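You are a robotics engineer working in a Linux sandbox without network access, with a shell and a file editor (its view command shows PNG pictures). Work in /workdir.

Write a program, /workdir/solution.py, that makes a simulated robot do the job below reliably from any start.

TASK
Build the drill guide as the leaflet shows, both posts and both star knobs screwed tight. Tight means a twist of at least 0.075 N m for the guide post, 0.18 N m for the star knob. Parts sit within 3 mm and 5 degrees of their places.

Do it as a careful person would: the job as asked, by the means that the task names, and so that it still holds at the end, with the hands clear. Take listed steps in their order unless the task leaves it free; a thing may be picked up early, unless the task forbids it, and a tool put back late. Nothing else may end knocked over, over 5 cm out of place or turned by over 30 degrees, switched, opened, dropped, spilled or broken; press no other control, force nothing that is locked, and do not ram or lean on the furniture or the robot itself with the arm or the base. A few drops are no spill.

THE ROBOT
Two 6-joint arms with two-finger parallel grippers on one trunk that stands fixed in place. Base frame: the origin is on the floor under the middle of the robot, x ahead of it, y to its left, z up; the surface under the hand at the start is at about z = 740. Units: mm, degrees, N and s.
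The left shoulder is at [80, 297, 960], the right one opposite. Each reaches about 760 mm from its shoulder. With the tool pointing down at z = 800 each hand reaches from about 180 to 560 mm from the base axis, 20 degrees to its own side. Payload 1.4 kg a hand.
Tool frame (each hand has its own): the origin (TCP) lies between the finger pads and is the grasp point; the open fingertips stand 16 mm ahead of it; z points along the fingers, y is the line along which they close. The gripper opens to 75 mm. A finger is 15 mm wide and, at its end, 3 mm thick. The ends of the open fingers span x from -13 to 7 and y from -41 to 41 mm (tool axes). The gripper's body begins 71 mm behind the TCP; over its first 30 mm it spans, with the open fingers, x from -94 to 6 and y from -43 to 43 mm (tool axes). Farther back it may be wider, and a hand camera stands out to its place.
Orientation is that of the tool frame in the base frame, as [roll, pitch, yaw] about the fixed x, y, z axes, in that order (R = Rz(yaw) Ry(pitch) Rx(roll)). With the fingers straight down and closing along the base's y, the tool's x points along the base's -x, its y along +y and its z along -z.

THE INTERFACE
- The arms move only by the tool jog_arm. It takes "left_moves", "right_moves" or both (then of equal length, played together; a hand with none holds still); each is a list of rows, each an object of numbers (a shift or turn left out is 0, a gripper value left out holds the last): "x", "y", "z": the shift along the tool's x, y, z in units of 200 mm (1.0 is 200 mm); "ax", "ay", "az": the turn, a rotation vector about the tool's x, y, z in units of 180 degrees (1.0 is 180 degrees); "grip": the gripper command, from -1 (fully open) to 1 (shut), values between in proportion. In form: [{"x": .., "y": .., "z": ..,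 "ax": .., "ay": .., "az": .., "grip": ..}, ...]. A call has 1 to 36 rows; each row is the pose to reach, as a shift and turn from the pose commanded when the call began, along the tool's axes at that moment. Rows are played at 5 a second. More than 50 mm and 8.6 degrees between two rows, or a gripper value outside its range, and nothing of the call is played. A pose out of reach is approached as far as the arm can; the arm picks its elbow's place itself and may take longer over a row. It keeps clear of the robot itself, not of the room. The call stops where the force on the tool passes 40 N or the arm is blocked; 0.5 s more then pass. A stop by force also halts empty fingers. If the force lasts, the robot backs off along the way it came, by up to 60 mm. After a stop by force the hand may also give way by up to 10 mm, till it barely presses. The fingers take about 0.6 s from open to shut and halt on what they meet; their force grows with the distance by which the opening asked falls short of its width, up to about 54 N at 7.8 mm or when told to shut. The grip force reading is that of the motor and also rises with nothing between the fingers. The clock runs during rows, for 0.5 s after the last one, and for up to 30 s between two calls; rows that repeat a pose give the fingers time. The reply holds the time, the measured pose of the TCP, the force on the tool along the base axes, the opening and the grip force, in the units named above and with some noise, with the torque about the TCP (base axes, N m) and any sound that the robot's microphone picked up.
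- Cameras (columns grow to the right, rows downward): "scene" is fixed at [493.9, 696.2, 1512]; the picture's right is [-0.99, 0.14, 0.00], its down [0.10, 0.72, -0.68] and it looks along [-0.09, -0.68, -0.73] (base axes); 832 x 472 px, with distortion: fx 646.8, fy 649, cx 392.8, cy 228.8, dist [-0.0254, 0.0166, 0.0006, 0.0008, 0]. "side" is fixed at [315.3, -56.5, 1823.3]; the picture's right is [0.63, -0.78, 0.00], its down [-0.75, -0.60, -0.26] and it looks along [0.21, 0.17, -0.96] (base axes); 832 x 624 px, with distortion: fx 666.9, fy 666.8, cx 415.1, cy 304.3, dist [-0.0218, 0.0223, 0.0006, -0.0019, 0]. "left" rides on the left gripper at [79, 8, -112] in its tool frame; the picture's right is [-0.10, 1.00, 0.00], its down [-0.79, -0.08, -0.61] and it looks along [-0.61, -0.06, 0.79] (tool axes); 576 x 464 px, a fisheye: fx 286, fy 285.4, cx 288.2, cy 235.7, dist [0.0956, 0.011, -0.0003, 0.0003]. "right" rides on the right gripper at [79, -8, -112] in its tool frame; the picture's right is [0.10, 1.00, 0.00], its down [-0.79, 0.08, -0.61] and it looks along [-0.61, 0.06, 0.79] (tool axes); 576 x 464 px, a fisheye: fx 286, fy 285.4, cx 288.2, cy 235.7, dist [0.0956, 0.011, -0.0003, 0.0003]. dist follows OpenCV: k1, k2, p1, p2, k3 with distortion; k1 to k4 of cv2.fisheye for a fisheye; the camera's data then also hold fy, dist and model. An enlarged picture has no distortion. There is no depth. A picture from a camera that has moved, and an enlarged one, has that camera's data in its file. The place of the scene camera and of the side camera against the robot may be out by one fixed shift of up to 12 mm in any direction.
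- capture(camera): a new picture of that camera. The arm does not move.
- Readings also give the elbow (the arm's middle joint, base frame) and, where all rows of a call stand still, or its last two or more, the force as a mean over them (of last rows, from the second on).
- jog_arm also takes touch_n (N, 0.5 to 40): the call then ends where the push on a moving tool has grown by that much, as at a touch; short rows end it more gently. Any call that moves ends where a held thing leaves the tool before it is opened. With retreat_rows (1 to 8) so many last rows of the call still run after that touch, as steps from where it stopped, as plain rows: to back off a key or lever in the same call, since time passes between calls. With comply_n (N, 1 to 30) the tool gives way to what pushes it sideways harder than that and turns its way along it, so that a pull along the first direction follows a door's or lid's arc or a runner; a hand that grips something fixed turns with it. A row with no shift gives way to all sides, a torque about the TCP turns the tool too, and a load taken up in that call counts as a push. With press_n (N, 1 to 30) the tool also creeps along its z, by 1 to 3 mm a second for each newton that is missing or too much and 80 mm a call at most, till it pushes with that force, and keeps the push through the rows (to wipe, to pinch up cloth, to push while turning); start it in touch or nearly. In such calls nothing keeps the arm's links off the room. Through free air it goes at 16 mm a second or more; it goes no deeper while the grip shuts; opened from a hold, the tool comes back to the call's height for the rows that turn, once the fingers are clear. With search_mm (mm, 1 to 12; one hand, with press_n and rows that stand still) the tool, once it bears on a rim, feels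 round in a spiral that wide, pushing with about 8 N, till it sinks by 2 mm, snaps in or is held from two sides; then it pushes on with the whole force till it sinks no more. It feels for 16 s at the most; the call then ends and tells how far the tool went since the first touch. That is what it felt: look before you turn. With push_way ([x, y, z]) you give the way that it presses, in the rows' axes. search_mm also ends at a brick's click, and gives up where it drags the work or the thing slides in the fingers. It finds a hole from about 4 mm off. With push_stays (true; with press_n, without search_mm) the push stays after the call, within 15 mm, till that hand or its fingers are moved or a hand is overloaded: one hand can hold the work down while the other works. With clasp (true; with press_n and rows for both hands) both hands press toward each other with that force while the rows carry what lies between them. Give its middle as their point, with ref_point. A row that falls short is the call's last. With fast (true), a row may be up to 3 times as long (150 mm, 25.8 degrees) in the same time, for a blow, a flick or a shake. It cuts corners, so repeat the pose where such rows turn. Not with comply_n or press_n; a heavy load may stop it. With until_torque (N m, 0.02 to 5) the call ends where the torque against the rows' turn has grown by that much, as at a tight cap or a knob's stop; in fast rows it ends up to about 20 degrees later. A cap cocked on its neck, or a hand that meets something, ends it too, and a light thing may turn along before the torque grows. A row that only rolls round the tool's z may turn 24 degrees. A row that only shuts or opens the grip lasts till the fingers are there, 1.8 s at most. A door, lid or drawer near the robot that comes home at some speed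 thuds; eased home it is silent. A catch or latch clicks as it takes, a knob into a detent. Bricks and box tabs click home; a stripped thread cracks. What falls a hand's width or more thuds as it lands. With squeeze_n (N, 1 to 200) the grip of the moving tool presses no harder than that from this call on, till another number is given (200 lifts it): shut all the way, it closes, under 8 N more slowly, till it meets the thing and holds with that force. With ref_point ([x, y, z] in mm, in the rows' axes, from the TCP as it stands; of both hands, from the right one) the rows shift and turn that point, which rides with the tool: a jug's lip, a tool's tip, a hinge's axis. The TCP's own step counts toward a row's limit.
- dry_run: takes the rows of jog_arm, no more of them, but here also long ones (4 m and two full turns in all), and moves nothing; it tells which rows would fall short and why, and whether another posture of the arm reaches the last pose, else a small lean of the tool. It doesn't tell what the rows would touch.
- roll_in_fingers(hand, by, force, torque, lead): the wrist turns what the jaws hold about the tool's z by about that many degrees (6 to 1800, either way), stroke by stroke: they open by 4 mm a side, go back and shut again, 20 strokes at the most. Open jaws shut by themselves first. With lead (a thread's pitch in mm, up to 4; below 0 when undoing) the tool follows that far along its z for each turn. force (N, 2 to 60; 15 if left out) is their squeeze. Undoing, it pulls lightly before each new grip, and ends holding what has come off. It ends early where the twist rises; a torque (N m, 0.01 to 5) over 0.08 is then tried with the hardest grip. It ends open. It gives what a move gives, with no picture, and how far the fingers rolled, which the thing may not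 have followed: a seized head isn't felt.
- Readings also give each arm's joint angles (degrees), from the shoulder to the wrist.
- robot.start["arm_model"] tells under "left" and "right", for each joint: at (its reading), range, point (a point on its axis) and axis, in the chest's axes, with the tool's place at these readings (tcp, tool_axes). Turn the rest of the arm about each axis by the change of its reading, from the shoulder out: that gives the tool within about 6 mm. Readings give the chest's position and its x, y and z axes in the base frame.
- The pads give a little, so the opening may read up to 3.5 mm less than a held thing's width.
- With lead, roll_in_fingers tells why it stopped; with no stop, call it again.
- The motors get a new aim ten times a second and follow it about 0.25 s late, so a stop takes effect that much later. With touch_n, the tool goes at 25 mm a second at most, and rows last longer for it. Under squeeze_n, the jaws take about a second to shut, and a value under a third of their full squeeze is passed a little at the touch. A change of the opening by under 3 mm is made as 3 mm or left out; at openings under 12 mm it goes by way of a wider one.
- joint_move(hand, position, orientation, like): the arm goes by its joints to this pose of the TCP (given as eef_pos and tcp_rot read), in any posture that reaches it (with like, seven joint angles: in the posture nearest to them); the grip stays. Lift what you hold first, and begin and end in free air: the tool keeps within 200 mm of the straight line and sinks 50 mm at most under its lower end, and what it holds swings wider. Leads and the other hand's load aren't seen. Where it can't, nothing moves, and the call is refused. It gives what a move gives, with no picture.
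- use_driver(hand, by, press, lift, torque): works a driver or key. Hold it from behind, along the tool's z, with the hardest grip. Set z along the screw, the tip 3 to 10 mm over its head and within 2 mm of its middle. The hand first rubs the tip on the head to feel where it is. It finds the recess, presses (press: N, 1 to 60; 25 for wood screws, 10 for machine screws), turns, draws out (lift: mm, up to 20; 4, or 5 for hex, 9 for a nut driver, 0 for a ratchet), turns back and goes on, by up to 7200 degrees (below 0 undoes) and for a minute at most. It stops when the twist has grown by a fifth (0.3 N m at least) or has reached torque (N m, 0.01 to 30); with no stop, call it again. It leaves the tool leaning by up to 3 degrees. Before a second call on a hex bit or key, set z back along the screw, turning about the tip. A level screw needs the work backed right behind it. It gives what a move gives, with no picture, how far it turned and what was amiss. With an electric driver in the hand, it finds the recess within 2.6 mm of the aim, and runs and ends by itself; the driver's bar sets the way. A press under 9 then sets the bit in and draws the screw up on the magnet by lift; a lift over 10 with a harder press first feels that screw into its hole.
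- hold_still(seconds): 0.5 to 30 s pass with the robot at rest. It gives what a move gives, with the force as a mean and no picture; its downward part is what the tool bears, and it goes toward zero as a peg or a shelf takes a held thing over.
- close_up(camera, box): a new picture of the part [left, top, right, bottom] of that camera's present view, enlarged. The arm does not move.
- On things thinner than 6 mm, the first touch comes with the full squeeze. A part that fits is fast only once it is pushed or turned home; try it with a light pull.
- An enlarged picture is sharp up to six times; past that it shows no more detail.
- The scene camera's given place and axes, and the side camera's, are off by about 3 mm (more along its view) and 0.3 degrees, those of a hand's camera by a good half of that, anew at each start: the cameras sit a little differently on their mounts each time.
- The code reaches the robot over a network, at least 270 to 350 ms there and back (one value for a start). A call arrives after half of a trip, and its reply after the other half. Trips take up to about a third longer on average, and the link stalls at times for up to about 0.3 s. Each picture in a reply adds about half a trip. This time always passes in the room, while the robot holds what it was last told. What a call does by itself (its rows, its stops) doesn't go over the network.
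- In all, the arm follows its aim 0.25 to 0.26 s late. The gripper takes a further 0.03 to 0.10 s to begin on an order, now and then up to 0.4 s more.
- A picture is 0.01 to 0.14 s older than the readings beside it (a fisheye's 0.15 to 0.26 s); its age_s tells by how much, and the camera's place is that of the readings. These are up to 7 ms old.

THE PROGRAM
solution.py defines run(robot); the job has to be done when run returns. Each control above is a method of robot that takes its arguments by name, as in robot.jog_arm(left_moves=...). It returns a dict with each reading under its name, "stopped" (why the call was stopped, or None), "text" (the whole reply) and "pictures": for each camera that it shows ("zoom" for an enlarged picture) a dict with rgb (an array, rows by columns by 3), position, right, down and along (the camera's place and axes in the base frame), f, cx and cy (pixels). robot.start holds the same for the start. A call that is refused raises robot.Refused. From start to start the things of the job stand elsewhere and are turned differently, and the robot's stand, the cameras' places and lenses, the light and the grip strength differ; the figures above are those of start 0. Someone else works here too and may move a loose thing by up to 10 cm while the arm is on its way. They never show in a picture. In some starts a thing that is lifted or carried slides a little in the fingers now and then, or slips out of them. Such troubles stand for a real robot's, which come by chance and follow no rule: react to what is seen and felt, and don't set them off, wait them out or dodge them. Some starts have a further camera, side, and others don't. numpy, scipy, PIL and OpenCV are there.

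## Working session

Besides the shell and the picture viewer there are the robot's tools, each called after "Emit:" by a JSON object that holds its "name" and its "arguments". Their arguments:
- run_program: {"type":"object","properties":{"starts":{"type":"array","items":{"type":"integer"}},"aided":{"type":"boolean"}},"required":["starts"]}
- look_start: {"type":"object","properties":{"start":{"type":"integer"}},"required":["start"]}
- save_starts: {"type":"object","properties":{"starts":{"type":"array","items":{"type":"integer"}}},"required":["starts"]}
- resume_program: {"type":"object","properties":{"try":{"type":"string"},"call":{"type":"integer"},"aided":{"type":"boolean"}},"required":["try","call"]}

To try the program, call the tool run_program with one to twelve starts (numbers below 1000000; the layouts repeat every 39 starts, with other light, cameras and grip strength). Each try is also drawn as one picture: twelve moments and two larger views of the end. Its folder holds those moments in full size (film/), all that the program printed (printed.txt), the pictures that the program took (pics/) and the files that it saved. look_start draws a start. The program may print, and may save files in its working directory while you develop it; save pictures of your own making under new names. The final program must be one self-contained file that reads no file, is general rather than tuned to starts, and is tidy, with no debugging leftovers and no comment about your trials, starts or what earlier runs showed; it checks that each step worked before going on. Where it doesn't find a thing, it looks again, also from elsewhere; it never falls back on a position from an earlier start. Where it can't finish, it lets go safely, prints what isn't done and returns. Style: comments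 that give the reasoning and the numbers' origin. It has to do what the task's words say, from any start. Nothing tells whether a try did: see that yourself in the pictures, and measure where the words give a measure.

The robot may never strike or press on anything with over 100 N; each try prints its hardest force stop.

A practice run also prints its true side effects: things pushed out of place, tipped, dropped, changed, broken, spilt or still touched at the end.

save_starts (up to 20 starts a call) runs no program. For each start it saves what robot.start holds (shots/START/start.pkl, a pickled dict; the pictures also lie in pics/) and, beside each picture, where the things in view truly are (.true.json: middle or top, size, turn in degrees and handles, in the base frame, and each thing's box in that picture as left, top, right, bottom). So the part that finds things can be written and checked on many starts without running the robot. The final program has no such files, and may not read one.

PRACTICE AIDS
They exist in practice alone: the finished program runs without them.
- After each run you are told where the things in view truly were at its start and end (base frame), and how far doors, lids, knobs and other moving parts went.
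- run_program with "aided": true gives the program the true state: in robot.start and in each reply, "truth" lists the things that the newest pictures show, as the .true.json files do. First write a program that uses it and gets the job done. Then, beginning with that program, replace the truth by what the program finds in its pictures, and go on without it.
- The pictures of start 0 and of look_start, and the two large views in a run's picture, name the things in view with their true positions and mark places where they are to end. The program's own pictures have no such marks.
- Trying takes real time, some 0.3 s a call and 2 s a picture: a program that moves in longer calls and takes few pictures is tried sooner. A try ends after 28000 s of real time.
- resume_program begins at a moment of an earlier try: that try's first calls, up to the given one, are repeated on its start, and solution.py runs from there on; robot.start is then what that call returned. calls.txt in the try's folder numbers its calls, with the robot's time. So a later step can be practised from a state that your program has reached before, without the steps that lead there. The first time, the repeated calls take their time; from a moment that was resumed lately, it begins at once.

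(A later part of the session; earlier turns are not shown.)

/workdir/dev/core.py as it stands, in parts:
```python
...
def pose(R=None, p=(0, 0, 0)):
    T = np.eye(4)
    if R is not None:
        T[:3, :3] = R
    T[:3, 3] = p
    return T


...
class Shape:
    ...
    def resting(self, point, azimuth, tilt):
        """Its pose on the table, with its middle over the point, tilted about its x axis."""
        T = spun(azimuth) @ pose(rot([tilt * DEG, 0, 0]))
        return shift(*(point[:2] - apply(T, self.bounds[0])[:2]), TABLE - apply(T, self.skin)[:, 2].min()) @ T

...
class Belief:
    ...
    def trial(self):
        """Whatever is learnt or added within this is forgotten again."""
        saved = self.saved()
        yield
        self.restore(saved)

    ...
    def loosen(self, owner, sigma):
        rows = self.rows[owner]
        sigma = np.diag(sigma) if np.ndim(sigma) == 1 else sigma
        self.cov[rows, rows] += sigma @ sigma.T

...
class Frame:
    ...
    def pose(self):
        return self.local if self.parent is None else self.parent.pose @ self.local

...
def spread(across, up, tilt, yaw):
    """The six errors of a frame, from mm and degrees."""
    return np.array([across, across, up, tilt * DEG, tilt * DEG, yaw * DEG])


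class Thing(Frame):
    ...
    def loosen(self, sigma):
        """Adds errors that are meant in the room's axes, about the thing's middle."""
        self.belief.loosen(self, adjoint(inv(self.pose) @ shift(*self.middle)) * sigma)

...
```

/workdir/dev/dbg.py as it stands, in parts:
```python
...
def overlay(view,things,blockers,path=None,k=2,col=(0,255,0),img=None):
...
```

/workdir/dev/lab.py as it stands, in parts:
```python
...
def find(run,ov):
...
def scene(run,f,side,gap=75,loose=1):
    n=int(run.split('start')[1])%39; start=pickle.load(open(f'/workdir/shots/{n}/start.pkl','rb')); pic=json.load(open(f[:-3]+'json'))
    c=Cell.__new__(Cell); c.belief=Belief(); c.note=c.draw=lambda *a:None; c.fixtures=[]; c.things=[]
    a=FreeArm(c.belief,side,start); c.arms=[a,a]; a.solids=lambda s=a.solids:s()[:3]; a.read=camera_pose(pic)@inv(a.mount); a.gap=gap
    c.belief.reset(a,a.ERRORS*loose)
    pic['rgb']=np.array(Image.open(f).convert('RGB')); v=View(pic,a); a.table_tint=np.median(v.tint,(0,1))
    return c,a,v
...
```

```bash
cd /workdir; cat src/b_vision.py
```

```text
# ---------------------------------------------------------------------------------------------
# Pictures
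# ---------------------------------------------------------------------------------------------

class Lens:
    """Turns points in a camera's frame into pixels and back."""

    def __init__(self, picture):
        self.height, self.width = picture["rgb"].shape[:2]
        self.f = np.array([picture["f"], picture.get("fy", picture["f"])])
        self.centre = np.array([picture["cx"], picture["cy"]])
        self.fisheye = picture.get("model") == "fisheye"
        self.k = picture.get("dist")

    def stretch(self, angle):
        return np.polyval(np.r_[self.k[::-1], 1], angle * angle)

    def project(self, points):
        if self.fisheye:
            out = np.hypot(points[:, 0], points[:, 1]) + 1e-9
            angle = np.arctan2(out, points[:, 2])
            flat = points[:, :2] * (angle * self.stretch(angle) / out)[:, None]
        else:
            flat = points[:, :2] / np.maximum(points[:, 2:], 1e-3)
        return flat * self.f + self.centre

    def rays(self, pixels):
        flat = (np.array(pixels, float) - self.centre) / self.f
        if not self.fisheye:
            return unit(np.c_[flat, np.ones(len(flat))])
        angle = out = norm(flat) + 1e-9
        for _ in range(12):
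            angle = out / self.stretch(angle)
        return np.c_[flat * (np.sin(angle) / out)[:, None], np.cos(angle)]

    def within(self, pixels, border=4):
        return ((pixels > border) & (pixels < [self.width - border, self.height - border])).all(1)


def camera_pose(picture):
    u, _, v = np.linalg.svd(np.array([picture["right"], picture["down"], picture["along"]]).T)
    return pose(u @ v, picture["position"])


def chest_pose(readings):
    return pose(np.array(readings["chest axes"]).T, readings["chest position"])


class View(Lens):
    """A picture from a hand's camera, prepared for finding edges and colours in it."""

    WAYS = 12   # edge directions told apart
    # The parts' tints, as log(red / green) and log(blue / green) less those of the table. Taken
    # against the table, they depend little on the light and the camera's colour cast.
    TINTS = {"teal": (-0.64, 0.29), "red": (0.69, 0.14), "orange": (0.36, -0.35), "yellow": (0.0, -0.58)}

    def __init__(self, picture, arm):
        super().__init__(picture)
        self.arm = arm
        self.rgb = picture["rgb"]
        self.image = cv2.GaussianBlur(self.rgb.astype(np.float32), (0, 0), 0.7)
        # The logarithm gives an edge in the gripper's shadow the same strength as one in light.
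        self.log = np.log(cv2.GaussianBlur(self.image, (0, 0), 1.0) + 12)
        self.slopes = [cv2.Sobel(self.log, -1, *order) / 8 for order in ((1, 0), (0, 1))]
        self.maps = {}
        self.tint = self.log[..., [0, 2]] - self.log[..., [1]]

    def reduced(self, factor, hues_only):
        """The same view with fewer pixels; with hues only, it has neither shadows nor highlights."""
        rgb = np.exp(self.log - self.log.mean(2, keepdims=True)) ** 4 * 60 if hues_only else self.rgb
        rgb = cv2.resize(rgb, None, fx=factor, fy=factor, interpolation=cv2.INTER_AREA)
        (f, fy), (cx, cy) = self.f * factor, (self.centre + 0.5) * factor - 0.5
        model = "fisheye" if self.fisheye else None
        return View({"rgb": rgb, "f": f, "fy": fy, "cx": cx, "cy": cy, "dist": self.k, "model": model}, self.arm)

    def on_level(self, pixels, z):
        """Where the rays of these pixels reach that height; far away if they never do."""
        camera = self.arm.camera.pose
        rays = self.rays(pixels) @ camera[:3, :3].T
        return camera[:3, 3] + rays * ((z - camera[2, 3]) / np.minimum(rays[:, 2], -0.01))[:, None]

    def pixels_of(self, points):
        return self.project(apply(inv(self.arm.camera.pose), points))

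    def painted(self, colour):
        """Which pixels have that colour. Black plastic and steel both show as small dark grey spots;
        steel may also mirror the ceiling, and then is only bluer than the wood round it."""
        tint = self.tint - self.arm.table_tint
        if colour not in self.TINTS:
            size = int(55 * self.f[0] / (self.arm.camera.pose[2, 3] - TABLE))     # 55 mm on the table
            patch = np.ones((size, size), np.uint8)
            spots = cv2.morphologyEx(self.log.mean(2), cv2.MORPH_BLACKHAT, patch) > 0.35
            if colour == "steel":
                spots |= cv2.morphologyEx(tint[..., 1].clip(0), cv2.MORPH_TOPHAT, patch) > 0.13
            return spots & (tint[..., 1] > 0) & (np.abs(tint[..., 0]) < 0.25)
        tints = np.array(list(self.TINTS.values()))
        along = tint @ unit(tints).T
        i = list(self.TINTS).index(colour)
        return (along.argmax(2) == i) & (along[..., i] > 0.5 * norm(tints[i]))

    def edge_map(self, way):
        """From 0 to 1: how clearly an edge with this normal passes each pixel."""
        if way not in self.maps:
            c, s = np.cos(way * np.pi / self.WAYS), np.sin(way * np.pi / self.WAYS)
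            gx, gy = self.slopes
            across, along = gx * c + gy * s, gy * c - gx * s
            clear = (np.sqrt(np.einsum("ijk,ijk->ij", across, across))
                     - np.sqrt(np.einsum("ijk,ijk->ij", along, along))).clip(0).astype(np.float32)
            self.maps[way] = cv2.GaussianBlur(clear / (clear + 0.04), (0, 0), 1.5)
        return self.maps[way]

    def match(self, pixels, normals, reach):
        """The mean edge strength under an outline, for every shift of it up to reach pixels."""
        total = np.zeros((2 * reach + 1, 2 * reach + 1), np.float32)
        ways = np.round(np.arctan2(normals[:, 1], normals[:, 0]) / np.pi * self.WAYS).astype(int)
        for (x, y), way in zip(np.round(pixels).astype(int) - reach, ways % self.WAYS):
            patch = self.edge_map(way)[max(y, 0):max(y + 2 * reach + 1, 0),
                                       max(x, 0):max(x + 2 * reach + 1, 0)]
            top, left = max(-y, 0), max(-x, 0)
            total[top:top + patch.shape[0], left:left + patch.shape[1]] += patch
        return total / len(pixels)

    def nearest_edges(self, pixels, normals, reach):
        """For each point, the offset along its normal to the likeliest edge, and its clarity."""
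        steps = np.arange(-reach - 2, reach + 3)
        sideways = normals[:, ::-1] * [-1, 1]
        profiles = []
        for aside in (-1.5, 0, 1.5):
            grid = (pixels + aside * sideways)[:, None] + steps[:, None] * normals[:, None]
            profiles.append(cv2.remap(self.image, grid.astype(np.float32), None, cv2.INTER_LINEAR,
                                      borderMode=cv2.BORDER_REPLICATE))
        mean = sum(profiles) / 3
        slope = norm(mean[:, 2:] - mean[:, :-2]) / 2
        before, here, after = slope[:, :-2], slope[:, 1:-1], slope[:, 2:]
        curve = np.minimum(before - 2 * here + after, -1e-6)
        offset = steps[2:-2] + np.clip(0.5 * (before - after) / curve, -0.5, 0.5)
        # An edge that crosses the profile at a slant belongs to something else.
        slant = norm(profiles[2] - profiles[0])[:, 2:-2] / 3
        strength = (here - slant).clip(0) * (here >= before) * (here > after)
        strength /= strength + 1.0 + 0.01 * norm(mean[:, 2:-2])
        best = (np.sqrt(here) * strength * np.exp(-0.5 * (offset / (0.6 * reach)) ** 2)).argmax(1)
        rows = np.arange(len(pixels))
        return offset[rows, best], strength[rows, best]


# ---------------------------------------------------------------------------------------------
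# What the robot believes: one Kalman filter over the arms' errors and the places of all things
# ---------------------------------------------------------------------------------------------

class Belief:
    """The covariance of all estimates. Each owner keeps its own mean and takes corrections."""

    def __init__(self):
        self.cov = np.zeros((0, 0))
        self.rows = {}

    def reset(self, owner, sigma):
        """Gives the owner's estimate these errors, unrelated to any other. Sigma is a vector, or
        a matrix with one independent error in each column."""
        if owner not in self.rows:
            self.rows[owner] = slice(len(self.cov), len(self.cov) + len(sigma))
            self.cov = np.pad(self.cov, (0, len(sigma)))
        rows = self.rows[owner]
        self.cov[rows] = self.cov[:, rows] = 0
        self.loosen(owner, sigma)

    def saved(self):
        return self.cov.copy(), dict(self.rows), [dict(vars(owner)) for owner in self.rows]

    def restore(self, saved):
        self.cov, self.rows, states = saved
        for owner, state in zip(self.rows, states):
            vars(owner).update(state)

    @contextlib.contextmanager
    def trial(self):
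        """Whatever is learnt or added within this is forgotten again."""
        saved = self.saved()
        yield
        self.restore(saved)

    def forget(self, owner):
        gone = self.rows.pop(owner)
        self.cov = np.delete(np.delete(self.cov, gone, 0), gone, 1)
        size = gone.stop - gone.start
        for other, rows in self.rows.items():
            if rows.start > gone.start:
                self.rows[other] = slice(rows.start - size, rows.stop - size)

    def loosen(self, owner, sigma):
        rows = self.rows[owner]
        sigma = np.diag(sigma) if np.ndim(sigma) == 1 else sigma
        self.cov[rows, rows] += sigma @ sigma.T

    def observe(self, H, miss, sigma):
        """Takes in one measurement that lies by miss from its estimate, and changes by H with the unknowns."""
        gain = self.cov @ H / (H @ self.cov @ H + sigma ** 2)
        self.cov = self.cov - np.outer(gain, H @ self.cov)
        self.correct(gain * miss)

    def correct(self, change):
        for owner, rows in self.rows.items():
            if change[rows].any():
                owner.correct(change[rows])


class Frame:
    """An uncertain pose that rides on a parent: an arm, another frame, or the room (None)."""

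    def __init__(self, belief, parent, local, sigma):
        self.belief = belief
        self.put(parent, local, sigma)

    def put(self, parent, local, sigma):
        self.parent, self.local = parent, local
        self.belief.reset(self, sigma)

    def correct(self, change):
        self.local = self.local @ step(change)

    @property
    def pose(self):
        return self.local if self.parent is None else self.parent.pose @ self.local

    def hand_over(self, parent):
        """From now on it rides on this parent; what is known of its place stays the same."""
        local = self.pose if parent is None else inv(parent.pose) @ self.pose
        change = np.eye(len(self.belief.cov))
        change[self.belief.rows[self]] = self.sway()
        if parent is not None:
            change[self.belief.rows[self]] -= adjoint(inv(local)) @ parent.sway()
        self.belief.cov = change @ self.belief.cov @ change.T
        self.parent, self.local = parent, local

    def sway(self):
        """How the frame moves, in its own axes, with each of the filter's unknowns."""
        if self.parent is None:
            J = np.zeros((6, len(self.belief.cov)))
        else:
            J = adjoint(inv(self.local)) @ self.parent.sway()
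        J[:, self.belief.rows[self]] += np.eye(6)
        return J


def spread(across, up, tilt, yaw):
    """The six errors of a frame, from mm and degrees."""
    return np.array([across, across, up, tilt * DEG, tilt * DEG, yaw * DEG])


class Thing(Frame):
    def __init__(self, belief, kind, parent, local, sigma):
        super().__init__(belief, parent, local, sigma)
        self.kind = kind
        self.support = 0.0      # the share of its edges that the last look found
        self.missed = False     # it should have shown well in the last look, and did not
        self.proof = 0.0        # its best support so far; each look that misses it takes some away
        self.fitted = False     # it is built into the guide
        self.eye = None         # where the camera was that last showed it

    @property
    def shape(self):
        return SHAPES[self.kind]

    @property
    def middle(self):
        return apply(self.pose, self.shape.bounds[0])

    @property
    def lies(self):
        return self.parent is None and abs(lean(self.pose) - 90) < 45

    @property
    def end_for_end(self):
        heights = self.shape.coloured[:, 2]
        return self.pose @ shift(z=heights.min() + heights.max()) @ pose(rot([np.pi, 0, 0]))

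    @property
    def root(self):
        """The thing itself, or what it stands in."""
        return self.parent.root if isinstance(self.parent, Thing) else self

    def loosen(self, sigma):
        """Adds errors that are meant in the room's axes, about the thing's middle."""
        self.belief.loosen(self, adjoint(inv(self.pose) @ shift(*self.middle)) * sigma)

    def doubt(self, mm):
        """It may have gone about that far: over the table, or in the plane of the fingers' pads."""
        root = self.root
        if root.parent is None:
            root.loosen(spread(mm, 0, 0, 0.6 * mm * (root.shape.period > 0 or lean(root.pose) > 10)))
            if root.kind == "rack" and self.kind == "post":     # it stands loosely in its hole
                self.belief.loosen(self, spread(0, 0, 1, 0))
        else:
            sigma = np.r_[mm, 0.15, mm, np.array([0.3, 1.7 * mm, 0.6]) * DEG]
            self.belief.loosen(root, adjoint(inv(root.local) @ shift(*TIP)) * sigma)
            self.belief.loosen(root, spread(0, 0, 0, mm * bool(root.shape.period)))


class Kinematics:
    """The arm's six joints, from the model that the robot gives."""

    JOINTS = [0, 1, 3, 4, 5, 6]     # the third of the seven readings belongs to no joint
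    LEAST_BEND = 15 * DEG           # with a straighter elbow the arm can't be steered

    def __init__(self, model, chest):
        def column(name):
            return np.array(model[name], float)[self.JOINTS]

        self.axes = unit(column("axis")) @ chest[:3, :3].T
        self.points = apply(chest, column("point"))
        self.rest, self.limits = column("at") * DEG, column("range") * DEG
        u, _, v = np.linalg.svd(np.array(model["tool_axes"]).T)
        self.tool = chest @ pose(u @ v, model["tcp"])
        self.shoulder = self.points[0]
        # The last two axes meet in a point that lies in the plane of the arm.
        self.wrist = self.points[5] + self.axes[5] * ((self.points[4] - self.points[5]) @ self.axes[5])

    def forward(self, q):
        """The tool's pose, and each joint's axis and a point on it."""
        R, p = np.eye(3), np.zeros(3)
        axes, points = np.empty((6, 3)), np.empty((6, 3))
        for i in range(6):
            axes[i], points[i] = R @ self.axes[i], R @ self.points[i] + p
            R = R @ rot(self.axes[i] * (q[i] - self.rest[i]))
            p = points[i] - R @ self.points[i]
        return pose(R, p) @ self.tool, axes, points

    @staticmethod
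< truncated lines 331-345 >
...its are
        not looked at."""
        def turned(axis, angle, point):
            return shift(*point) @ pose(rot(axis * angle)) @ shift(*-point)

        axes, points, wrist = self.axes, self.points, self.wrist
        motion, swing = goal @ inv(self.tool), self.swing_for(goal)
        motion = turned(axes[0], -swing, points[0]) @ motion
        last = motion[:3, :3] @ axes[5]
        pitch = angle_about(axes[1], axes[5], last)
        hand = rot(axes[1] * pitch)
        yaw = angle_about(hand @ axes[4], hand @ axes[5], last)
        roll = angle_about(last, rot(hand @ axes[4] * yaw) @ hand @ axes[1], motion[:3, :3] @ axes[1])
        upper, fore = points[2] - points[1], points[3] - points[2]
        span = apply(motion, wrist) + hand @ (points[3] - wrist) - points[1]
        bend = (span @ span - upper @ upper - fore @ fore) / (2 * norm(upper) * norm(fore))
        if abs(bend) > np.cos(self.LEAST_BEND):
            return None
        elbow = np.arccos(bend) - angle_about(axes[1], upper, fore)
        lift = angle_about(axes[1], upper + rot(axes[1] * elbow) @ fore, span)
        q = self.rest + [swing, lift, elbow, pitch - lift - elbow, yaw, roll]
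        middle = self.limits.mean(1)
        return middle + (q - middle + np.pi) % (2 * np.pi) - np.pi


class Limb(Kinematics):
    """Where an arm's tool truly is. The readings come from the motors, and the tool lies some
    degrees from them. The difference is made up of these errors, which the filter learns."""

    ERRORS = np.r_[
        np.array([0.4, 0.5, 0.5, 3.0, 2.0, 2.3]) * DEG,     # the joints' zeros
        np.full(6, 0.2) * DEG,                              # what changes from posture to posture
        np.full(6, 0.4) * DEG,                              # per radian of each joint
        np.full(4, 0.15) * DEG,                             # sag per 100 mm of the load's lever
        3, 3, 3, 0.8 * DEG, 0.8 * DEG, 0.8 * DEG,           # the arm's foot
        1, 1, 2, 0.4 * DEG, 0.4 * DEG, 0.4 * DEG]           # the tool on its flange
    LOCAL, FOOT, ANGLES = slice(6, 12), slice(22, 25), np.r_[0:6, 12:22, 25:28]
    # No weight holds the first joint to one side of its gear, so the arm stays behind by this much
    # whichever way the motor turns. Pictures show it as 2.7 mm from side to side, 500 mm out.
    BACKLASH = 0.155 * DEG
    kind = "arm"

    def __init__(self, belief, side, start):
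        super().__init__(start["arm_model"][side], chest_pose(start))
        self.belief, self.side = belief, side
        self.errors = np.zeros(len(self.ERRORS))
        # The arm is trued at its home: there, whatever its angles, the fingertips are where they are read.
        home = self.effects(self.solve(tool_pose((380, self.shoulder[1], 850), 0, 0)))[:3]
        sigma = np.diag(self.ERRORS)
        sigma[self.FOOT, self.ANGLES] = -np.linalg.solve(home[:, self.FOOT], (home * self.ERRORS)[:, self.ANGLES])
        belief.reset(self, sigma)
        self.q = self.swing = None
        self.behind = 0.0       # where the arm stands in the backlash
        self.take(start)
        self.lens = Lens(start["pictures"][side])
        self.mount = inv(self.read) @ camera_pose(start["pictures"][side])
        # The given place of the camera is off by about 1.5 mm, more along its view, and 0.2 degrees.
        self.camera = Frame(belief, self, self.mount, spread(1.2, 2.8, 0.2, 0.2))
        self.table_tint = None

    def take(self, reply):
        """Takes in the readings of a reply."""
        turn = Rotation.from_euler("xyz", reply[self.side + "_tcp_rot"], degrees=True)
        self.read = pose(turn.as_matrix(), reply[self.side + "_eef_pos"])
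        self.gap = reply[self.side + "_finger_gap"]
        self.force = np.array(reply.get(self.side + "_mean force", reply[self.side + "_wrist_force"]))
        q = np.array(reply[self.side + "_joint angles"])[self.JOINTS] * DEG
        swing = self.swing_for(self.read)
        if self.q is not None:
            self.behind = np.clip(self.behind + self.swing - swing, -self.BACKLASH, self.BACKLASH)
            # What was learnt about this posture alone fades over some 60 degrees of a joint.
            keep = np.ones(len(self.errors))
            keep[self.LOCAL] = np.exp(-np.abs(q - self.q) / (60 * DEG))
            rows = self.belief.rows[self]
            self.errors *= keep
            self.belief.cov[rows] *= keep[:, None]
            self.belief.cov[:, rows] *= keep
            self.belief.loosen(self, self.ERRORS * np.sqrt(1 - keep ** 2))
        self.q, self.swing = q, swing
        self.effect = self.effects_at(self.read)

    def jolt(self, swung):
        """A move that swung the first joint that far may have left the joints elsewhere in their play."""
        sigma = np.zeros(len(self.ERRORS))
        sigma[self.LOCAL] = 0.025 * DEG
        sigma[self.LOCAL.start] = np.clip(0.3 * abs(swung), 0.045 * DEG, 0.1 * DEG)
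        self.belief.loosen(self, sigma)

    def effects(self, q):
        """How each error moves the tool in this posture, in the tool's axes."""
        T, axes, points = self.forward(q)
        back = np.kron(np.eye(2), T[:3, :3].T)
        joints = back @ self.jacobian(T, axes, points)
        masses = np.array([points[2], points[3], (points[3] + T[:3, 3]) / 2])
        beyond = np.array([masses.mean(0), masses[1:].mean(0), masses[2], masses[2]])
        levers = -np.cross(axes[1:5], UP) * (beyond - points[1:5]) / 100
        usual = np.array([30, 30, 85, 50, 90, 0]) * DEG
        return np.c_[joints, joints, joints * (q - usual), joints[:, 1:5] * levers.sum(1),
                     adjoint(inv(T) @ shift(*self.shoulder)), np.eye(6)]

    def effects_at(self, read):
        q = self.solve(read)
        return self.effects(self.q if q is None else q)

    def correct(self, change):
        self.errors = self.errors + change

    @property
    def pose(self):
        return self.read @ step(self.effect @ self.errors + self.effect[:, 0] * self.behind)

    def sway(self):
        J = np.zeros((6, len(self.belief.cov)))
        J[:, self.belief.rows[self]] = self.effect
        return J


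def hidden(points, eye, solids, grow=0.6):
    """Which of the points the solids, a list of (shape, pose), hide from the eye."""
    result = np.zeros(len(points), bool)
    if len(points):
        middle = points.mean(0)
        size, way = norm(points - middle).max(), unit(eye - middle)
        for shape, where in solids:
            off = apply(where, shape.bounds[0]) - middle
            if norm(off - way * np.clip(off @ way, 0, norm(eye - middle))) < size + shape.bounds[2]:
                back = inv(where)
                result |= shape.hides(apply(back, points), apply(back, eye), grow)
    return result


class Fit:
    """Matches one thing's edges in one view, and corrects the filter by what it finds."""

    def __init__(self, view, thing, blockers):
        self.original, self.view, self.thing = view, view, thing
        self.belief, self.camera = thing.belief, view.arm.camera
        self.blockers = blockers    # gives the shapes, with their poses, that may hide the thing
        self.limit = 110            # pixels; it is sought no farther than this from its believed place
        sheen = thing.kind == "post" and thing.lies
        self.shape = SHAPES["sheen"] if sheen else thing.shape
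        factor = min(self.shape.finest * norm(thing.middle - self.camera.pose[:3, 3]) / view.f[0], 1)
        if factor < 0.83 or sheen:
            self.view = view.reduced(factor, sheen)
            self.limit *= factor

    def outline(self, offset=np.eye(4), spacing=3.0):
        """The pixels, normals and trust of the visible edges, and how each pixel moves with the thing."""
        world = shift(z=self.shape.raised) @ self.thing.pose
        T = inv(self.camera.pose) @ world
        self.scale = self.view.f[0] / norm(apply(T, self.shape.bounds[0]))
        eye = self.camera.pose[:3, 3]
        points, ways, trust = self.shape.edges(apply(inv(world @ offset), eye), max(spacing / self.scale, 0.7))
        points, ways = apply(offset, points), ways @ offset[:3, :3].T
        seen = apply(T, points)[:, 2] > 20
        seen &= ~hidden(apply(world, points), eye, self.blockers())
        points, ways, trust = points[seen], ways[seen], trust[seen]
        pixels = self.view.project(apply(T, points))
        slopes = np.stack([(self.view.project(apply(T, points + 0.01 * axis)) - pixels) / 0.01
                           for axis in np.eye(3)], 2)
        along = unit(np.einsum("nij,nj->ni", slopes, ways))
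        motion = np.concatenate([slopes, np.cross(points[:, None], slopes)], 2)
        if isinstance(self.thing.parent, Limb):
            trust = np.where(trust < 0.1, 0.7, trust)       # in the air it has no shadow
        elif lean(world) > 45:      # fallen over, it touches the table elsewhere
            trust = np.where(apply(world, points)[:, 2] < TABLE + 2, 0.05, np.where(trust < 0.1, 1, trust))
        return pixels, along[:, ::-1] * [1, -1], trust, motion

    def sway(self):
        """How the thing moves against the camera with each of the filter's unknowns."""
        return self.thing.sway() - adjoint(inv(self.thing.pose) @ self.camera.pose) @ self.camera.sway()

    def solve(self, J, offsets, weights, robust):
        """One step of the iterated filter, from offsets that the pixels show along the rows of J."""
        H = self.sway()
        cross = self.belief.cov @ H.T
        prior = H @ cross
        offsets = offsets + J @ H @ self.change
        fitted = H @ self.change
        for _ in range(4):
            misses = offsets - J @ fitted
            w = weights / (1 + (misses / robust) ** 2) ** 2
            A = J.T @ (J * w[:, None])
            gain = np.linalg.inv(np.eye(6) + A @ prior)
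            pull = gain @ J.T @ (w * offsets)
            fitted = prior @ pull
        self.belief.correct(cross @ pull - self.change)
        self.change, self.surprise = cross @ pull, np.sqrt(max(pull @ prior @ pull, 0))
        self.gained = cross @ gain @ A @ cross.T
        return offsets - J @ fitted

    def open_turns(self):
        """The axes about which the filter is unsure of the thing by over 4 degrees, as rows for
        solve(), and a list of angles to try about them, each with the motion that it makes."""
        H = self.sway()
        cov = H @ self.belief.cov @ H.T
        axes = np.eye(6)[3:6 if self.thing.shape.period else 5]
        variances, ways = np.linalg.eigh(axes @ cov @ axes.T)
        wide = variances > (4 * DEG) ** 2
        axes, variances = ways.T[wide] @ axes, variances[wide]
        counts = np.minimum(2 * np.sqrt(variances) / DEG, (self.thing.shape.period or 180) / 2) // 5
        grid = itertools.product(*(np.arange(-n, n + 1) * 5 * DEG for n in counts))
        return axes, [(np.array(angles), cov @ axes.T @ (angles / variances)) for angles in grid]

    def place(self, limit, axes, turns):
        """Slides the outline, with each of the turns, over the picture as far as the filter is
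        unsure, and takes the best match. False if the thing is out of sight."""
        pixels, normals, _, motion = self.outline(spacing=5)
        if self.view.within(pixels).sum() < 10:
            return False
        G = motion.mean(0) @ self.sway()
        unsure = G @ self.belief.cov @ G.T + 4 * np.eye(2)
        reach = int(min(3.5 * np.sqrt(np.linalg.eigvalsh(unsure)[1]), limit))
        grid = np.stack(np.meshgrid(*[np.arange(-reach, reach + 1)] * 2), 2) + G @ self.change
        likely = np.exp(-0.012 * np.einsum("ijk,kl,ijl->ij", grid, np.linalg.inv(unsure), grid))
        best = -1, None, None
        for angles, change in turns:
            outline = self.outline(step(change), 5)[:2] if change.any() else (pixels, normals)
            if len(outline[0]) > 0.5 * len(pixels):
                score = self.view.match(*outline, reach) * likely
                if score.max() > best[0]:
                    row, column = np.unravel_index(score.argmax(), score.shape)
                    best = score.max(), angles, np.array([column, row]) - reach
        _, angles, slide = best
        firm = np.full(len(axes), DEG ** -2)
        if angles.any():
            self.solve(axes, angles, firm, np.inf)
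            motion = self.outline(spacing=5)[3]
        if len(motion):
            self.solve(np.r_[motion.mean(0), axes], np.r_[slide, 0 * angles], np.r_[1, 1, firm], np.inf)
        return True

    def run(self):
        """Finds the thing near its believed pose and sets support: the share of its edges seen."""
        self.change = np.zeros(len(self.belief.cov))
        self.support, self.count, self.surprise = 0.0, 0, 0.0
        axes, turns = self.open_turns()
        if not self.place(self.limit, axes, turns) or not self.place(12, axes, [turns[len(turns) // 2]]):
            return self
        for reach in (7, 5, 4, 3, 3, 2, 2):
            pixels, normals, trust, motion = self.outline()
            inside = self.view.within(pixels)
            if inside.sum() < 12:
                self.support = 0.0
                return self
            normals, trust = normals[inside], trust[inside]
            offsets, clarity = self.view.nearest_edges(pixels[inside], normals, reach)
            # Neighbouring points err alike, so all of them count as 30 at the most.
            error = np.hypot(0.3, 0.12 * self.scale) * max(1, reach / 4)
            weights = trust * clarity * min(0.4, 30 / trust.sum()) / error ** 2
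            near = max(0.35 * reach, 0.3 * self.scale)
            misses = self.solve(np.einsum("ni,nij->nj", normals, motion[inside]), offsets, weights, near)
            self.support = (trust * clarity / (1 + (misses / (1.5 * near)) ** 4)).sum() / trust.sum()
            self.count = trust.sum()
        return self

    def colour_share(self, colours=tuple(View.TINTS)):
        """The share of the pixels inside the thing's outline that have its colour, if that is one of these."""
        view, shape, world, camera = self.original, self.thing.shape, self.thing.pose, self.camera.pose
        if shape.colour not in colours:
            return 1.0
        outline = view.pixels_of(apply(world, shape.skin))
        low, high = outline.min(0).clip(1), outline.max(0).clip(1, [view.width - 2, view.height - 2])
        pixels = np.stack(np.meshgrid(*np.linspace(low, high, 25).T), 2).reshape(-1, 2).round()
        pixels = pixels[view.within(pixels, 0)]
        eye, rays = camera[:3, 3], view.rays(pixels) @ camera[:3, :3].T
        far = norm(apply(world, shape.bounds[0]) - eye)
        inside = hidden(eye + rays * (far + shape.bounds[2]), eye, [(shape, world)], -0.5)
        inside &= ~hidden(eye + rays * far, eye, self.blockers())
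        columns, rows = pixels[inside].astype(int).T
        return view.painted(shape.colour)[rows, columns].mean() if len(rows) > 10 else 0.3

    def keep(self):
        cov = self.belief.cov - self.gained
        self.belief.cov = (cov + cov.T) / 2
```

```bash
cd /workdir; sed -n 357,372p src/a_geometry.py; ls runs/037_start72/ov/0795* | head -3; python3 mont.py 4 400 $(ls runs/037_start72/ov/0795*) 
```

```text
def knob_shape():
    s = Shape("black", 60).tube(8.5, 0, 9).circle(8.5, 0.2, trust=0.05).circle(3.2, 20)
    a = np.arange(0, 361, 5) * DEG
    r = 13.4 + 1.33 * np.cos(6 * a)
    for z, scale in ((9.0, 1.0), (18.5, 1.0), (20.0, 0.89)):
        s.curve(np.c_[scale * r * np.cos(a), scale * r * np.sin(a), z + 0 * a])
    s.tube(11.9, 9, 19.8, outline=False)
    return s.hull([(13.4 * np.cos(b), 13.4 * np.sin(b), z) for b in a[:-1:12] for z in (9, 18.5)])


def rack_shape():
    """The wooden block with the posts and the bush in it."""
    s = Shape("wood", 360).box((-95, 95), (-40, 40), (0, 34), 12)
    for z, trust in ((34, 1.0), (0, 0.05)):
        s.curve([(-95, -40, z), (95, -40, z), (95, 40, z), (-95, 40, z), (-95, -40, z)], trust)
    return s
runs/037_start72/ov/0795_r0.jpg
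runs/037_start72/ov/0795_r1.jpg
runs/037_start72/ov/0795_r2.jpg
```

View /workdir/pics/m.png

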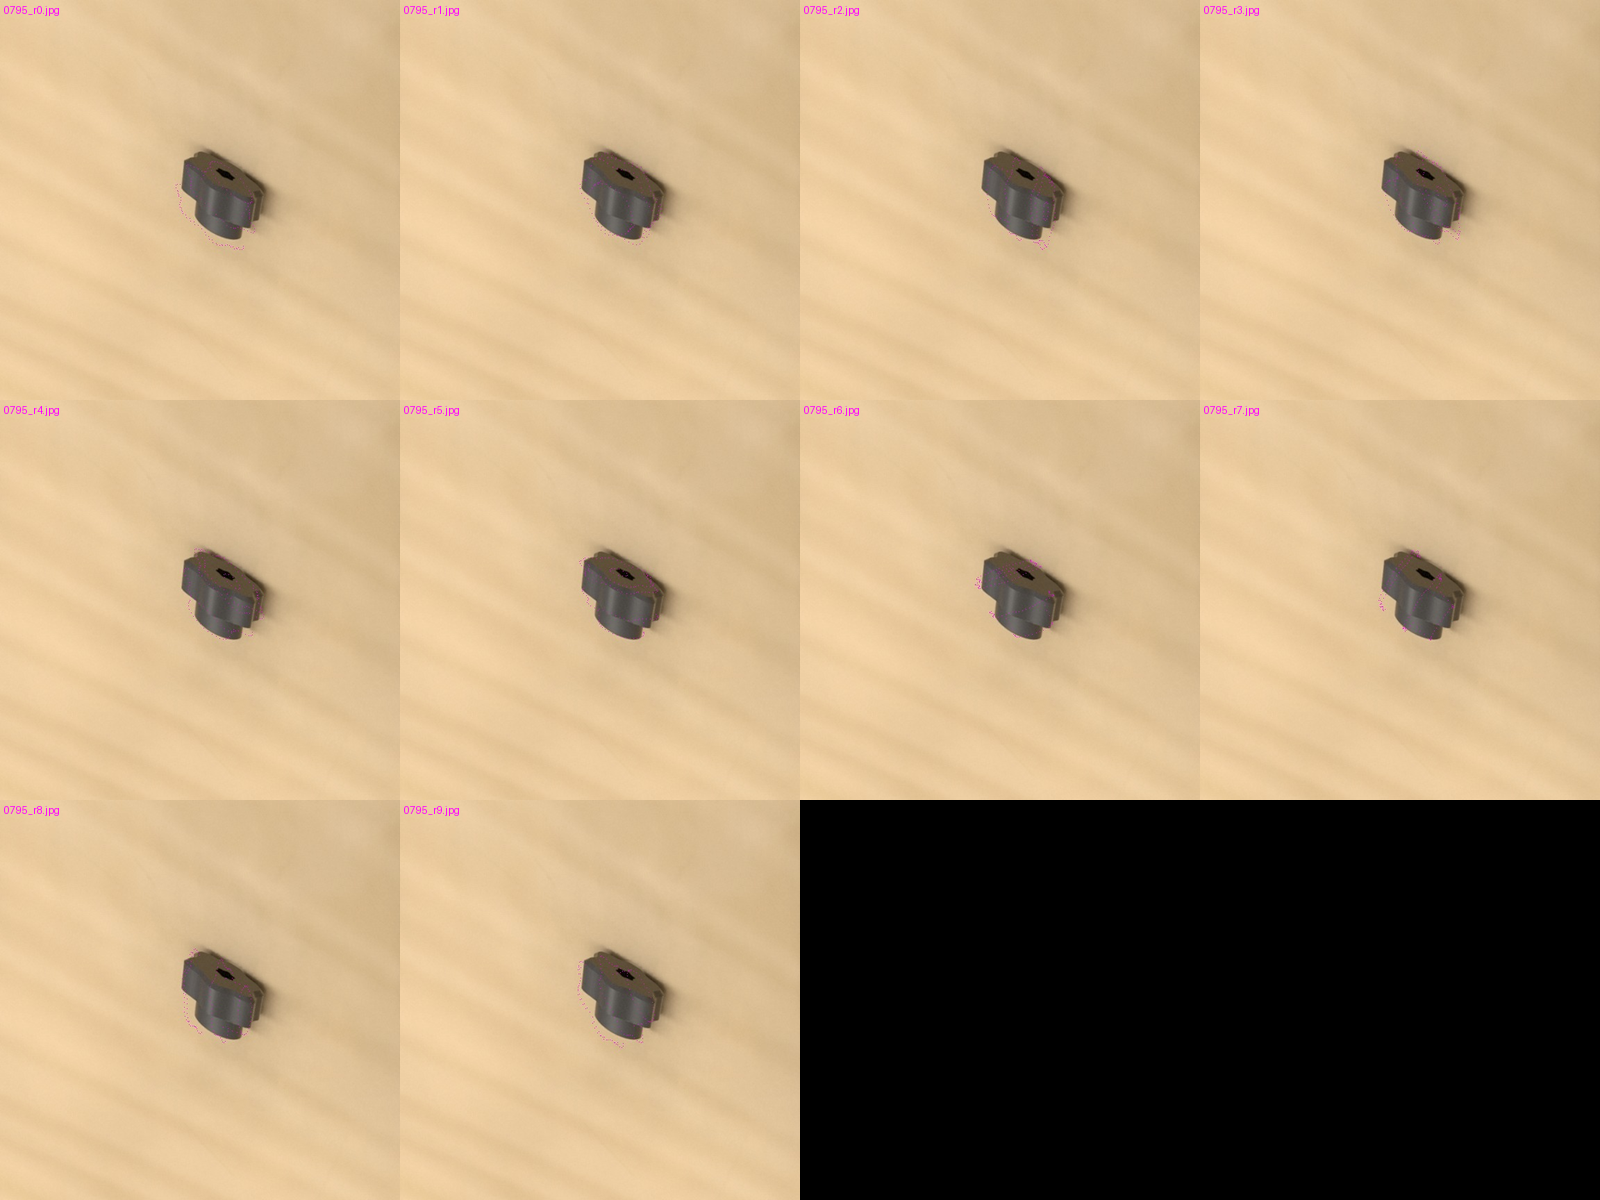

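```bash
cd /workdir; awk '/def fit\(/,/def look\(/' src/c_motion.py; grep -E "^795 " runs/037_start72/log.txt | grep -v try | head -30 | cut -c1-150
```

```text
    def fit(self, view, things, least=0.4, doubts=()):
        """Corrects the places of the things by a view; returns those that were found in it. What is
        not where it was believed is sought again as if it had gone as far as each of the doubts."""
        found = []
        for thing in things:
            # A hand sees what it holds from so near that a right match gets 0.55 and more; but so does
            # a post that has slid lengthwise. The other hand sees it too poorly to move it far.
            own = thing.parent is view.arm
            best, after = max(least, 0.5 * own), None
            for doubt in (0,) if thing.parent is self.other(view.arm) else (0, *doubts):
                with self.belief.trial():
                    if doubt:
                        thing.doubt(doubt)
                    fit = Fit(view, thing, functools.partial(self.blockers, view.arm, thing)).run()
                    share = fit.count and fit.colour_share()  # DBG
                    good = (fit.support > max(best, least + 0.1 * bool(doubt)) and fit.surprise < 7
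                            and fit.count > 14 and fit.colour_share() > 0.25)
                    fit.count and self.note("  fit", view.arm.side, thing.kind, "sup %.2f n %d sur %.1f col %.2f" % (fit.support, fit.count, fit.surprise, share), ("DOUBT%d" % doubt if doubt else "") + str(good).replace("True", "ok" if doubt else "True"))  # DBG
                    if good:
                        fit.keep()
                        thing.support, thing.proof = fit.support, max(thing.proof, fit.support)
                        thing.eye = view.arm.camera.pose[:3, 3]
                        best, after = fit.support + 0.07, self.belief.saved()
                if own and best < 0.75:
                    continue
                # If something else of the same piece has been found, the piece has not moved.
                if after or fit.count < 40 or any(t.root is thing.root for t in found):
                    break
            if after:
                self.belief.restore(after)
                found.append(thing)
            else:
                thing.support, thing.proof = fit.support, thing.proof * np.exp(-fit.count / 120)
            thing.missed = not after and fit.count > 100
        self.draw(view, things, found)  # DBG
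        return found

    def look(self, arm, things, around=None, border=12.0, doubts=()):
795  1387   fit right knob sup 0.20 n 198 sur 0.1 col 1.00 False
795  1387   fit right knob sup 0.21 n 201 sur 1.1 col 1.00 False
795  1387   fit right knob sup 0.21 n 211 sur 1.2 col 1.00 False
795  1387   fit right knob sup 0.18 n 220 sur 1.5 col 1.00 False
795  1387   fit right knob sup 0.23 n 224 sur 2.0 col 1.00 False
795  1387   fit right knob sup 0.23 n 216 sur 1.1 col 1.00 False
795  1387   fit right knob sup 0.20 n 213 sur 2.3 col 1.00 False
795  1387   fit right knob sup 0.24 n 212 sur 2.3 col 1.00 False
795  1387   fit right knob sup 0.23 n 213 sur 1.3 col 1.00 False
795  1387   fit right knob sup 0.22 n 223 sur 1.1 col 1.00 False
795  1387   fit right knob sup 0.21 n 221 sur 1.8 col 1.00 False
795  1387   fit right knob sup 0.21 n 220 sur 1.2 col 1.00 False
795  1387   fit right knob sup 0.21 n 208 sur 1.5 col 1.00 False
795  1387   fit right knob sup 0.20 n 213 sur 1.9 col 1.00 False
795  1387   fit right knob sup 0.22 n 183 sur 2.1 col 1.00 False
795  1387   fit right knob sup 0.20 n 205 sur 2.0 col 1.00 False
795  1387   fit right knob sup 0.19 n 209 sur 0.9 col 1.00 False
795  1387   fit right knob sup 0.16 n 200 sur 1.8 col 1.00 False
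795  1387   fit right knob sup 0.20 n 182 sur 0.9 col 1.00 False
795  1387   fit right knob sup 0.27 n 215 sur 2.1 col 1.00 False
795  1387   fit right knob sup 0.27 n 217 sur 2.0 col 1.00 False
795  1387   fit right knob sup 0.19 n 215 sur 2.2 col 1.00 False
795  1387   fit right knob sup 0.21 n 184 sur 2.3 col 1.00 False
795  1387   fit right knob sup 0.21 n 186 sur 2.0 col 1.00 False
795  1387   fit right knob sup 0.21 n 185 sur 1.2 col 1.00 False
795  1387   fit right knob sup 0.21 n 187 sur 1.8 col 1.00 False
795  1387   fit right knob sup 0.26 n 121 sur 2.2 col 1.00 False
```

```bash
cd /workdir; awk '/^class Shape/,/^def base_shape/' src/a_geometry.py | head -190
```

```text
class Shape:
    """Made of upright tubes and convex hulls. Each edge has a trust: the rims that touch the
    table merge with their own shadow and show 1 to 2 mm too wide, so they count little."""

    def __init__(self, colour=None, period=0):
        self.colour = colour
        self.period = period    # degrees after which it looks the same again; 0 for round things
        self.finest = np.inf    # pixels per mm beyond which its texture spoils its outline
        self.raised = 0.0       # mm that it seems to lie higher than it does
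        self.curves, self.walls, self.tubes, self.hulls = [], [], [], []
        self.skin = np.zeros((0, 3))

    def curve(self, points, trust=1.0):
        points = np.array(points, float)
        run = np.r_[0, np.cumsum(norm(np.diff(points, axis=0)))]
        self.curves.append((points, run, trust))
        return self

    def circle(self, r, z, x=0.0, trust=1.0):
        a = np.linspace(0, 2 * np.pi, 73)
        return self.curve(np.c_[x + r * np.cos(a), r * np.sin(a), z + 0 * a], trust)

    def tube(self, r, z0, z1, x=0.0, bore=0.0, outline=True):
        self.tubes.append((x, r, bore, z0, z1))
        if outline:
            self.walls.append((x, r, z0, z1))
        a = np.linspace(0, 2 * np.pi, max(8, int(r)), endpoint=False)
        for z in np.linspace(z0, z1, 2 + int((z1 - z0) / 7)):
            self.skin = np.r_[self.skin, np.c_[x + r * np.cos(a), r * np.sin(a), z + 0 * a]]
        return self

    def hull(self, corners, spacing=7.0):
        corners = np.array(corners, float)
        hull = ConvexHull(corners)
        self.hulls.append(np.unique(hull.equations.round(6), axis=0))
        points = [corners]
        for a, b, c in corners[hull.simplices]:
            n = 1 + int(max(norm(b - a), norm(c - a), norm(c - b)) / spacing)
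            points.append([a + (b - a) * i / n + (c - a) * j / n
                           for i in range(n + 1) for j in range(n + 1 - i)])
        points = np.vstack(points)
        first = np.unique(np.round(points / spacing), axis=0, return_index=True)[1]
        self.skin = np.r_[self.skin, corners, points[first]]
        return self

    def box(self, xs, ys, zs, spacing=7.0):
        return self.hull([(x, y, z) for x in xs for y in ys for z in zs], spacing)

    def resting(self, point, azimuth, tilt):
        """Its pose on the table, with its middle over the point, tilted about its x axis."""
        T = spun(azimuth) @ pose(rot([tilt * DEG, 0, 0]))
        return shift(*(point[:2] - apply(T, self.bounds[0])[:2]), TABLE - apply(T, self.skin)[:, 2].min()) @ T

    def coloured(self):
        """The part of the skin that has the shape's colour."""
        return self.skin

    def bounds(self):
        """The middle of the box round the shape, its half sizes, and half its diagonal."""
        low, high = self.skin.min(0), self.skin.max(0)
        return (low + high) / 2, (high - low) / 2, norm(high - low) / 2

    def edges(self, eye, spacing):
        """Points on the edges that an eye sees, with the edge's direction and trust at each."""
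        curves = list(self.curves)
        for x, r, z0, z1 in self.walls:
            far = np.hypot(eye[0] - x, eye[1])
            if far > 1.05 * r:
                for a in np.arctan2(eye[1], eye[0] - x) + np.array([-1, 1]) * np.arccos(r / far):
                    ends = np.array([(x + r * np.cos(a), r * np.sin(a), z) for z in (z0, z1)])
                    curves.append((ends, np.array([0, z1 - z0]), 1.0))
        found = []
        for points, run, trust in curves:
            n = max(2, int(run[-1] / spacing))
            at = (np.arange(n) + 0.5) * run[-1] / n
            i = np.searchsorted(run, at) - 1
            way = unit(points[i + 1] - points[i])
            found.append(np.c_[points[i] + way * (at - run[i])[:, None], way, np.full(n, trust)])
        found = np.vstack(found)
        found = found[~self.hides(found[:, :3], eye, -0.15)]
        return found[:, :3], found[:, 3:6], found[:, 6]

    def hides(self, points, eye, grow):
        """Which points the solids, grown by that much, hide from the eye."""
        far = norm(eye - points)
        way = unit(eye - points) + 1e-9
        flat = way[:, 0] ** 2 + way[:, 1] ** 2
        hidden = np.zeros(len(points), bool)

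        def through_disc(x, r):
            mid = ((x - points[:, 0]) * way[:, 0] - points[:, 1] * way[:, 1]) / flat
            outside = ((points[:, 0] - x) ** 2 + points[:, 1] ** 2 - r * r) / flat
            half = np.sqrt(np.maximum(mid * mid - outside, 0))
            return mid - half, mid + half

        for x, r, bore, z0, z1 in self.tubes:
            low, high = ((z - points[:, 2]) / way[:, 2] for z in (z0 - grow, z1 + grow))
            a, b = through_disc(x, r + grow)
            a = np.maximum(np.maximum(np.minimum(low, high), a), 0)
            b = np.minimum(np.minimum(np.maximum(low, high), b), far)
            length = b - a
            if bore > max(grow, 0):
                c, d = through_disc(x, bore - grow)
                length -= np.maximum(np.minimum(b, d) - np.maximum(a, c), 0)
            hidden |= length > 0.05
        for planes in self.hulls:
            rate = way @ planes[:, :3].T + 1e-12
            at = (grow - points @ planes[:, :3].T - planes[:, 3]) / rate
            enter = np.where(rate < 0, at, 0).max(1).clip(0)
            hidden |= np.minimum(np.where(rate > 0, at, np.inf).min(1), far) - enter > 0.05
        return hidden

    def distance(self, points):
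        """The distance of each point from the solids; below zero inside."""
        least = np.full(len(points), np.inf)
        for x, r, bore, z0, z1 in self.tubes:
            out = np.hypot(points[:, 0] - x, points[:, 1])
            out = np.maximum(out - r, bore - out if bore else -r)
            up = np.maximum(points[:, 2] - z1, z0 - points[:, 2])
            both = np.where((out > 0) & (up > 0), np.hypot(out, up), np.maximum(out, up))
            least = np.minimum(least, both)
        for planes in self.hulls:
            least = np.minimum(least, (points @ planes[:, :3].T + planes[:, 3]).max(1))
        return least


def clearance(solids, others, enough):
    """The least distance between two lists of (shape, pose), up to enough."""
    least = enough
    for b, B in others:
        middle, half, radius = b.bounds
        back = inv(B)
        for a, A in solids:
            T = back @ A
            if norm(apply(T, a.bounds[0]) - middle) < a.bounds[2] + radius + least:
                points = apply(T, a.skin)
                points = points[(np.abs(points - middle) < half + max(least, 1)).all(1)]
                if len(points):
                    least = min(least, b.distance(points).min())
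    return least


# The parts' measures below were taken from enlarged pictures. Each origin is the middle of the
# part's underside, and x runs along the line of the two posts.
POST_X = 60.0       # from the middle of the base to each post
PLATE = 9.6         # the thickness of the base
BOSS_TOP = 26.0
POCKET_FLOOR = 5.0
POST_LENGTH = 181.0
POST_FOOT = 14.0    # the threaded end that goes into the boss
POST_SHOULDER = 153.6


def base_shape():
```

```bash
cd /workdir/dev; cat > k1.py <<'E'
from lab import *
f=find('037_start72','0795'); print(f)
c,a,v=scene('037_start72',f,'right')
res=[]
for turn in range(0,360,15):
    with c.belief.trial():
        t=Thing(c.belief,'knob',None,SHAPES['knob'].resting(np.array([452,-219.]),turn,90),np.zeros(6)); t.loosen(spread(100,4,3,10)); c.things=[t]
        F=Fit(v,t,lambda:[]).run(); res.append((F.support,turn,t.pose.copy(),a.pose.copy()))
        if F.support>=max(r[0] for r in res): 
            img=overlay(v,[t],lambda t:[],k=5); cv2.imwrite('/workdir/pics/a.png',img[600:1400,600:1600,::-1])
print([(round(r[0],2),r[1]) for r in res], F.scale)
E
python3 k1.py
```

```text
/workdir/runs/037_start72/pics/858_zoom.png
[(np.float64(0.25), 0), (np.float64(0.23), 15), (np.float64(0.26), 30), (np.float64(0.22), 45), (np.float64(0.2), 60), (np.float64(0.17), 75), (np.float64(0.23), 90), (np.float64(0.19), 105), (np.float64(0.21), 120), (np.float64(0.2), 135), (np.float64(0.17), 150), (np.float64(0.16), 165), (np.float64(0.17), 180), (np.float64(0.17), 195), (np.float64(0.18), 210), (np.float64(0.18), 225), (np.float64(0.24), 240), (np.float64(0.28), 255), (np.float64(0.31), 270), (np.float64(0.27), 285), (np.float64(0.27), 300), (np.float64(0.14), 315), (np.float64(0.14), 330), (np.float64(0.23), 345)] 2.4034899798937084
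```

View /workdir/pics/a.png

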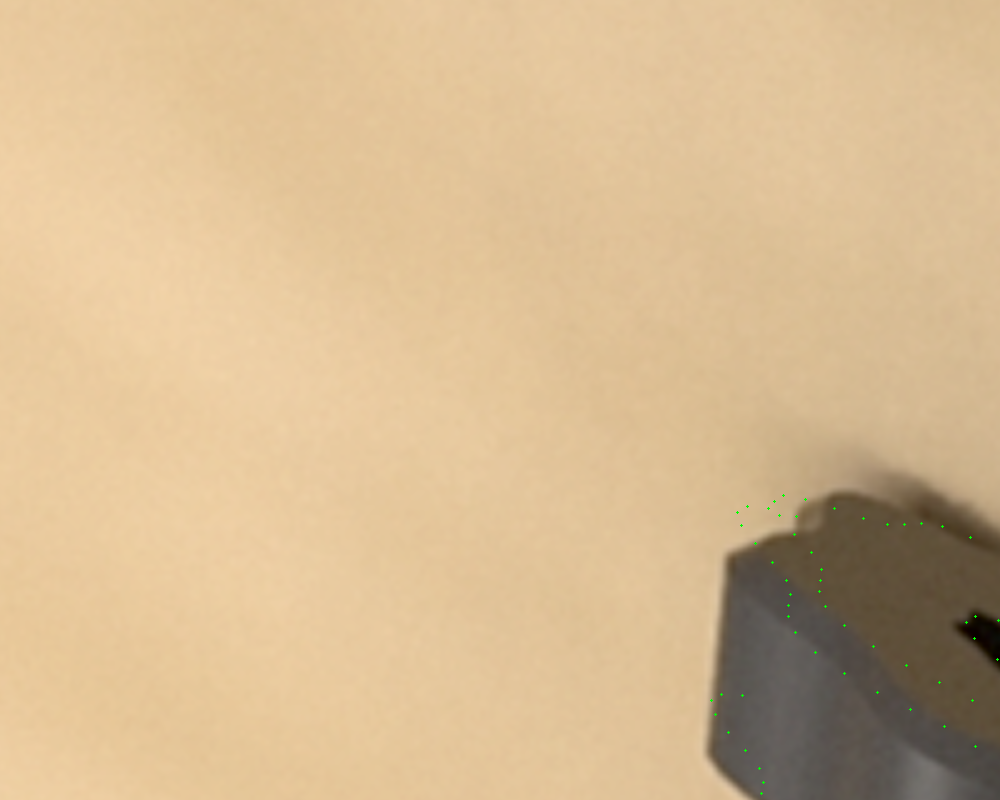

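```bash
cd /workdir/dev; sed -i 's/img\[600:1400,600:1600,::-1\]/img[1000:1800,1200:2100,::-1]/' k1.py; python3 k1.py >/dev/null
```

```text
(no output)
```

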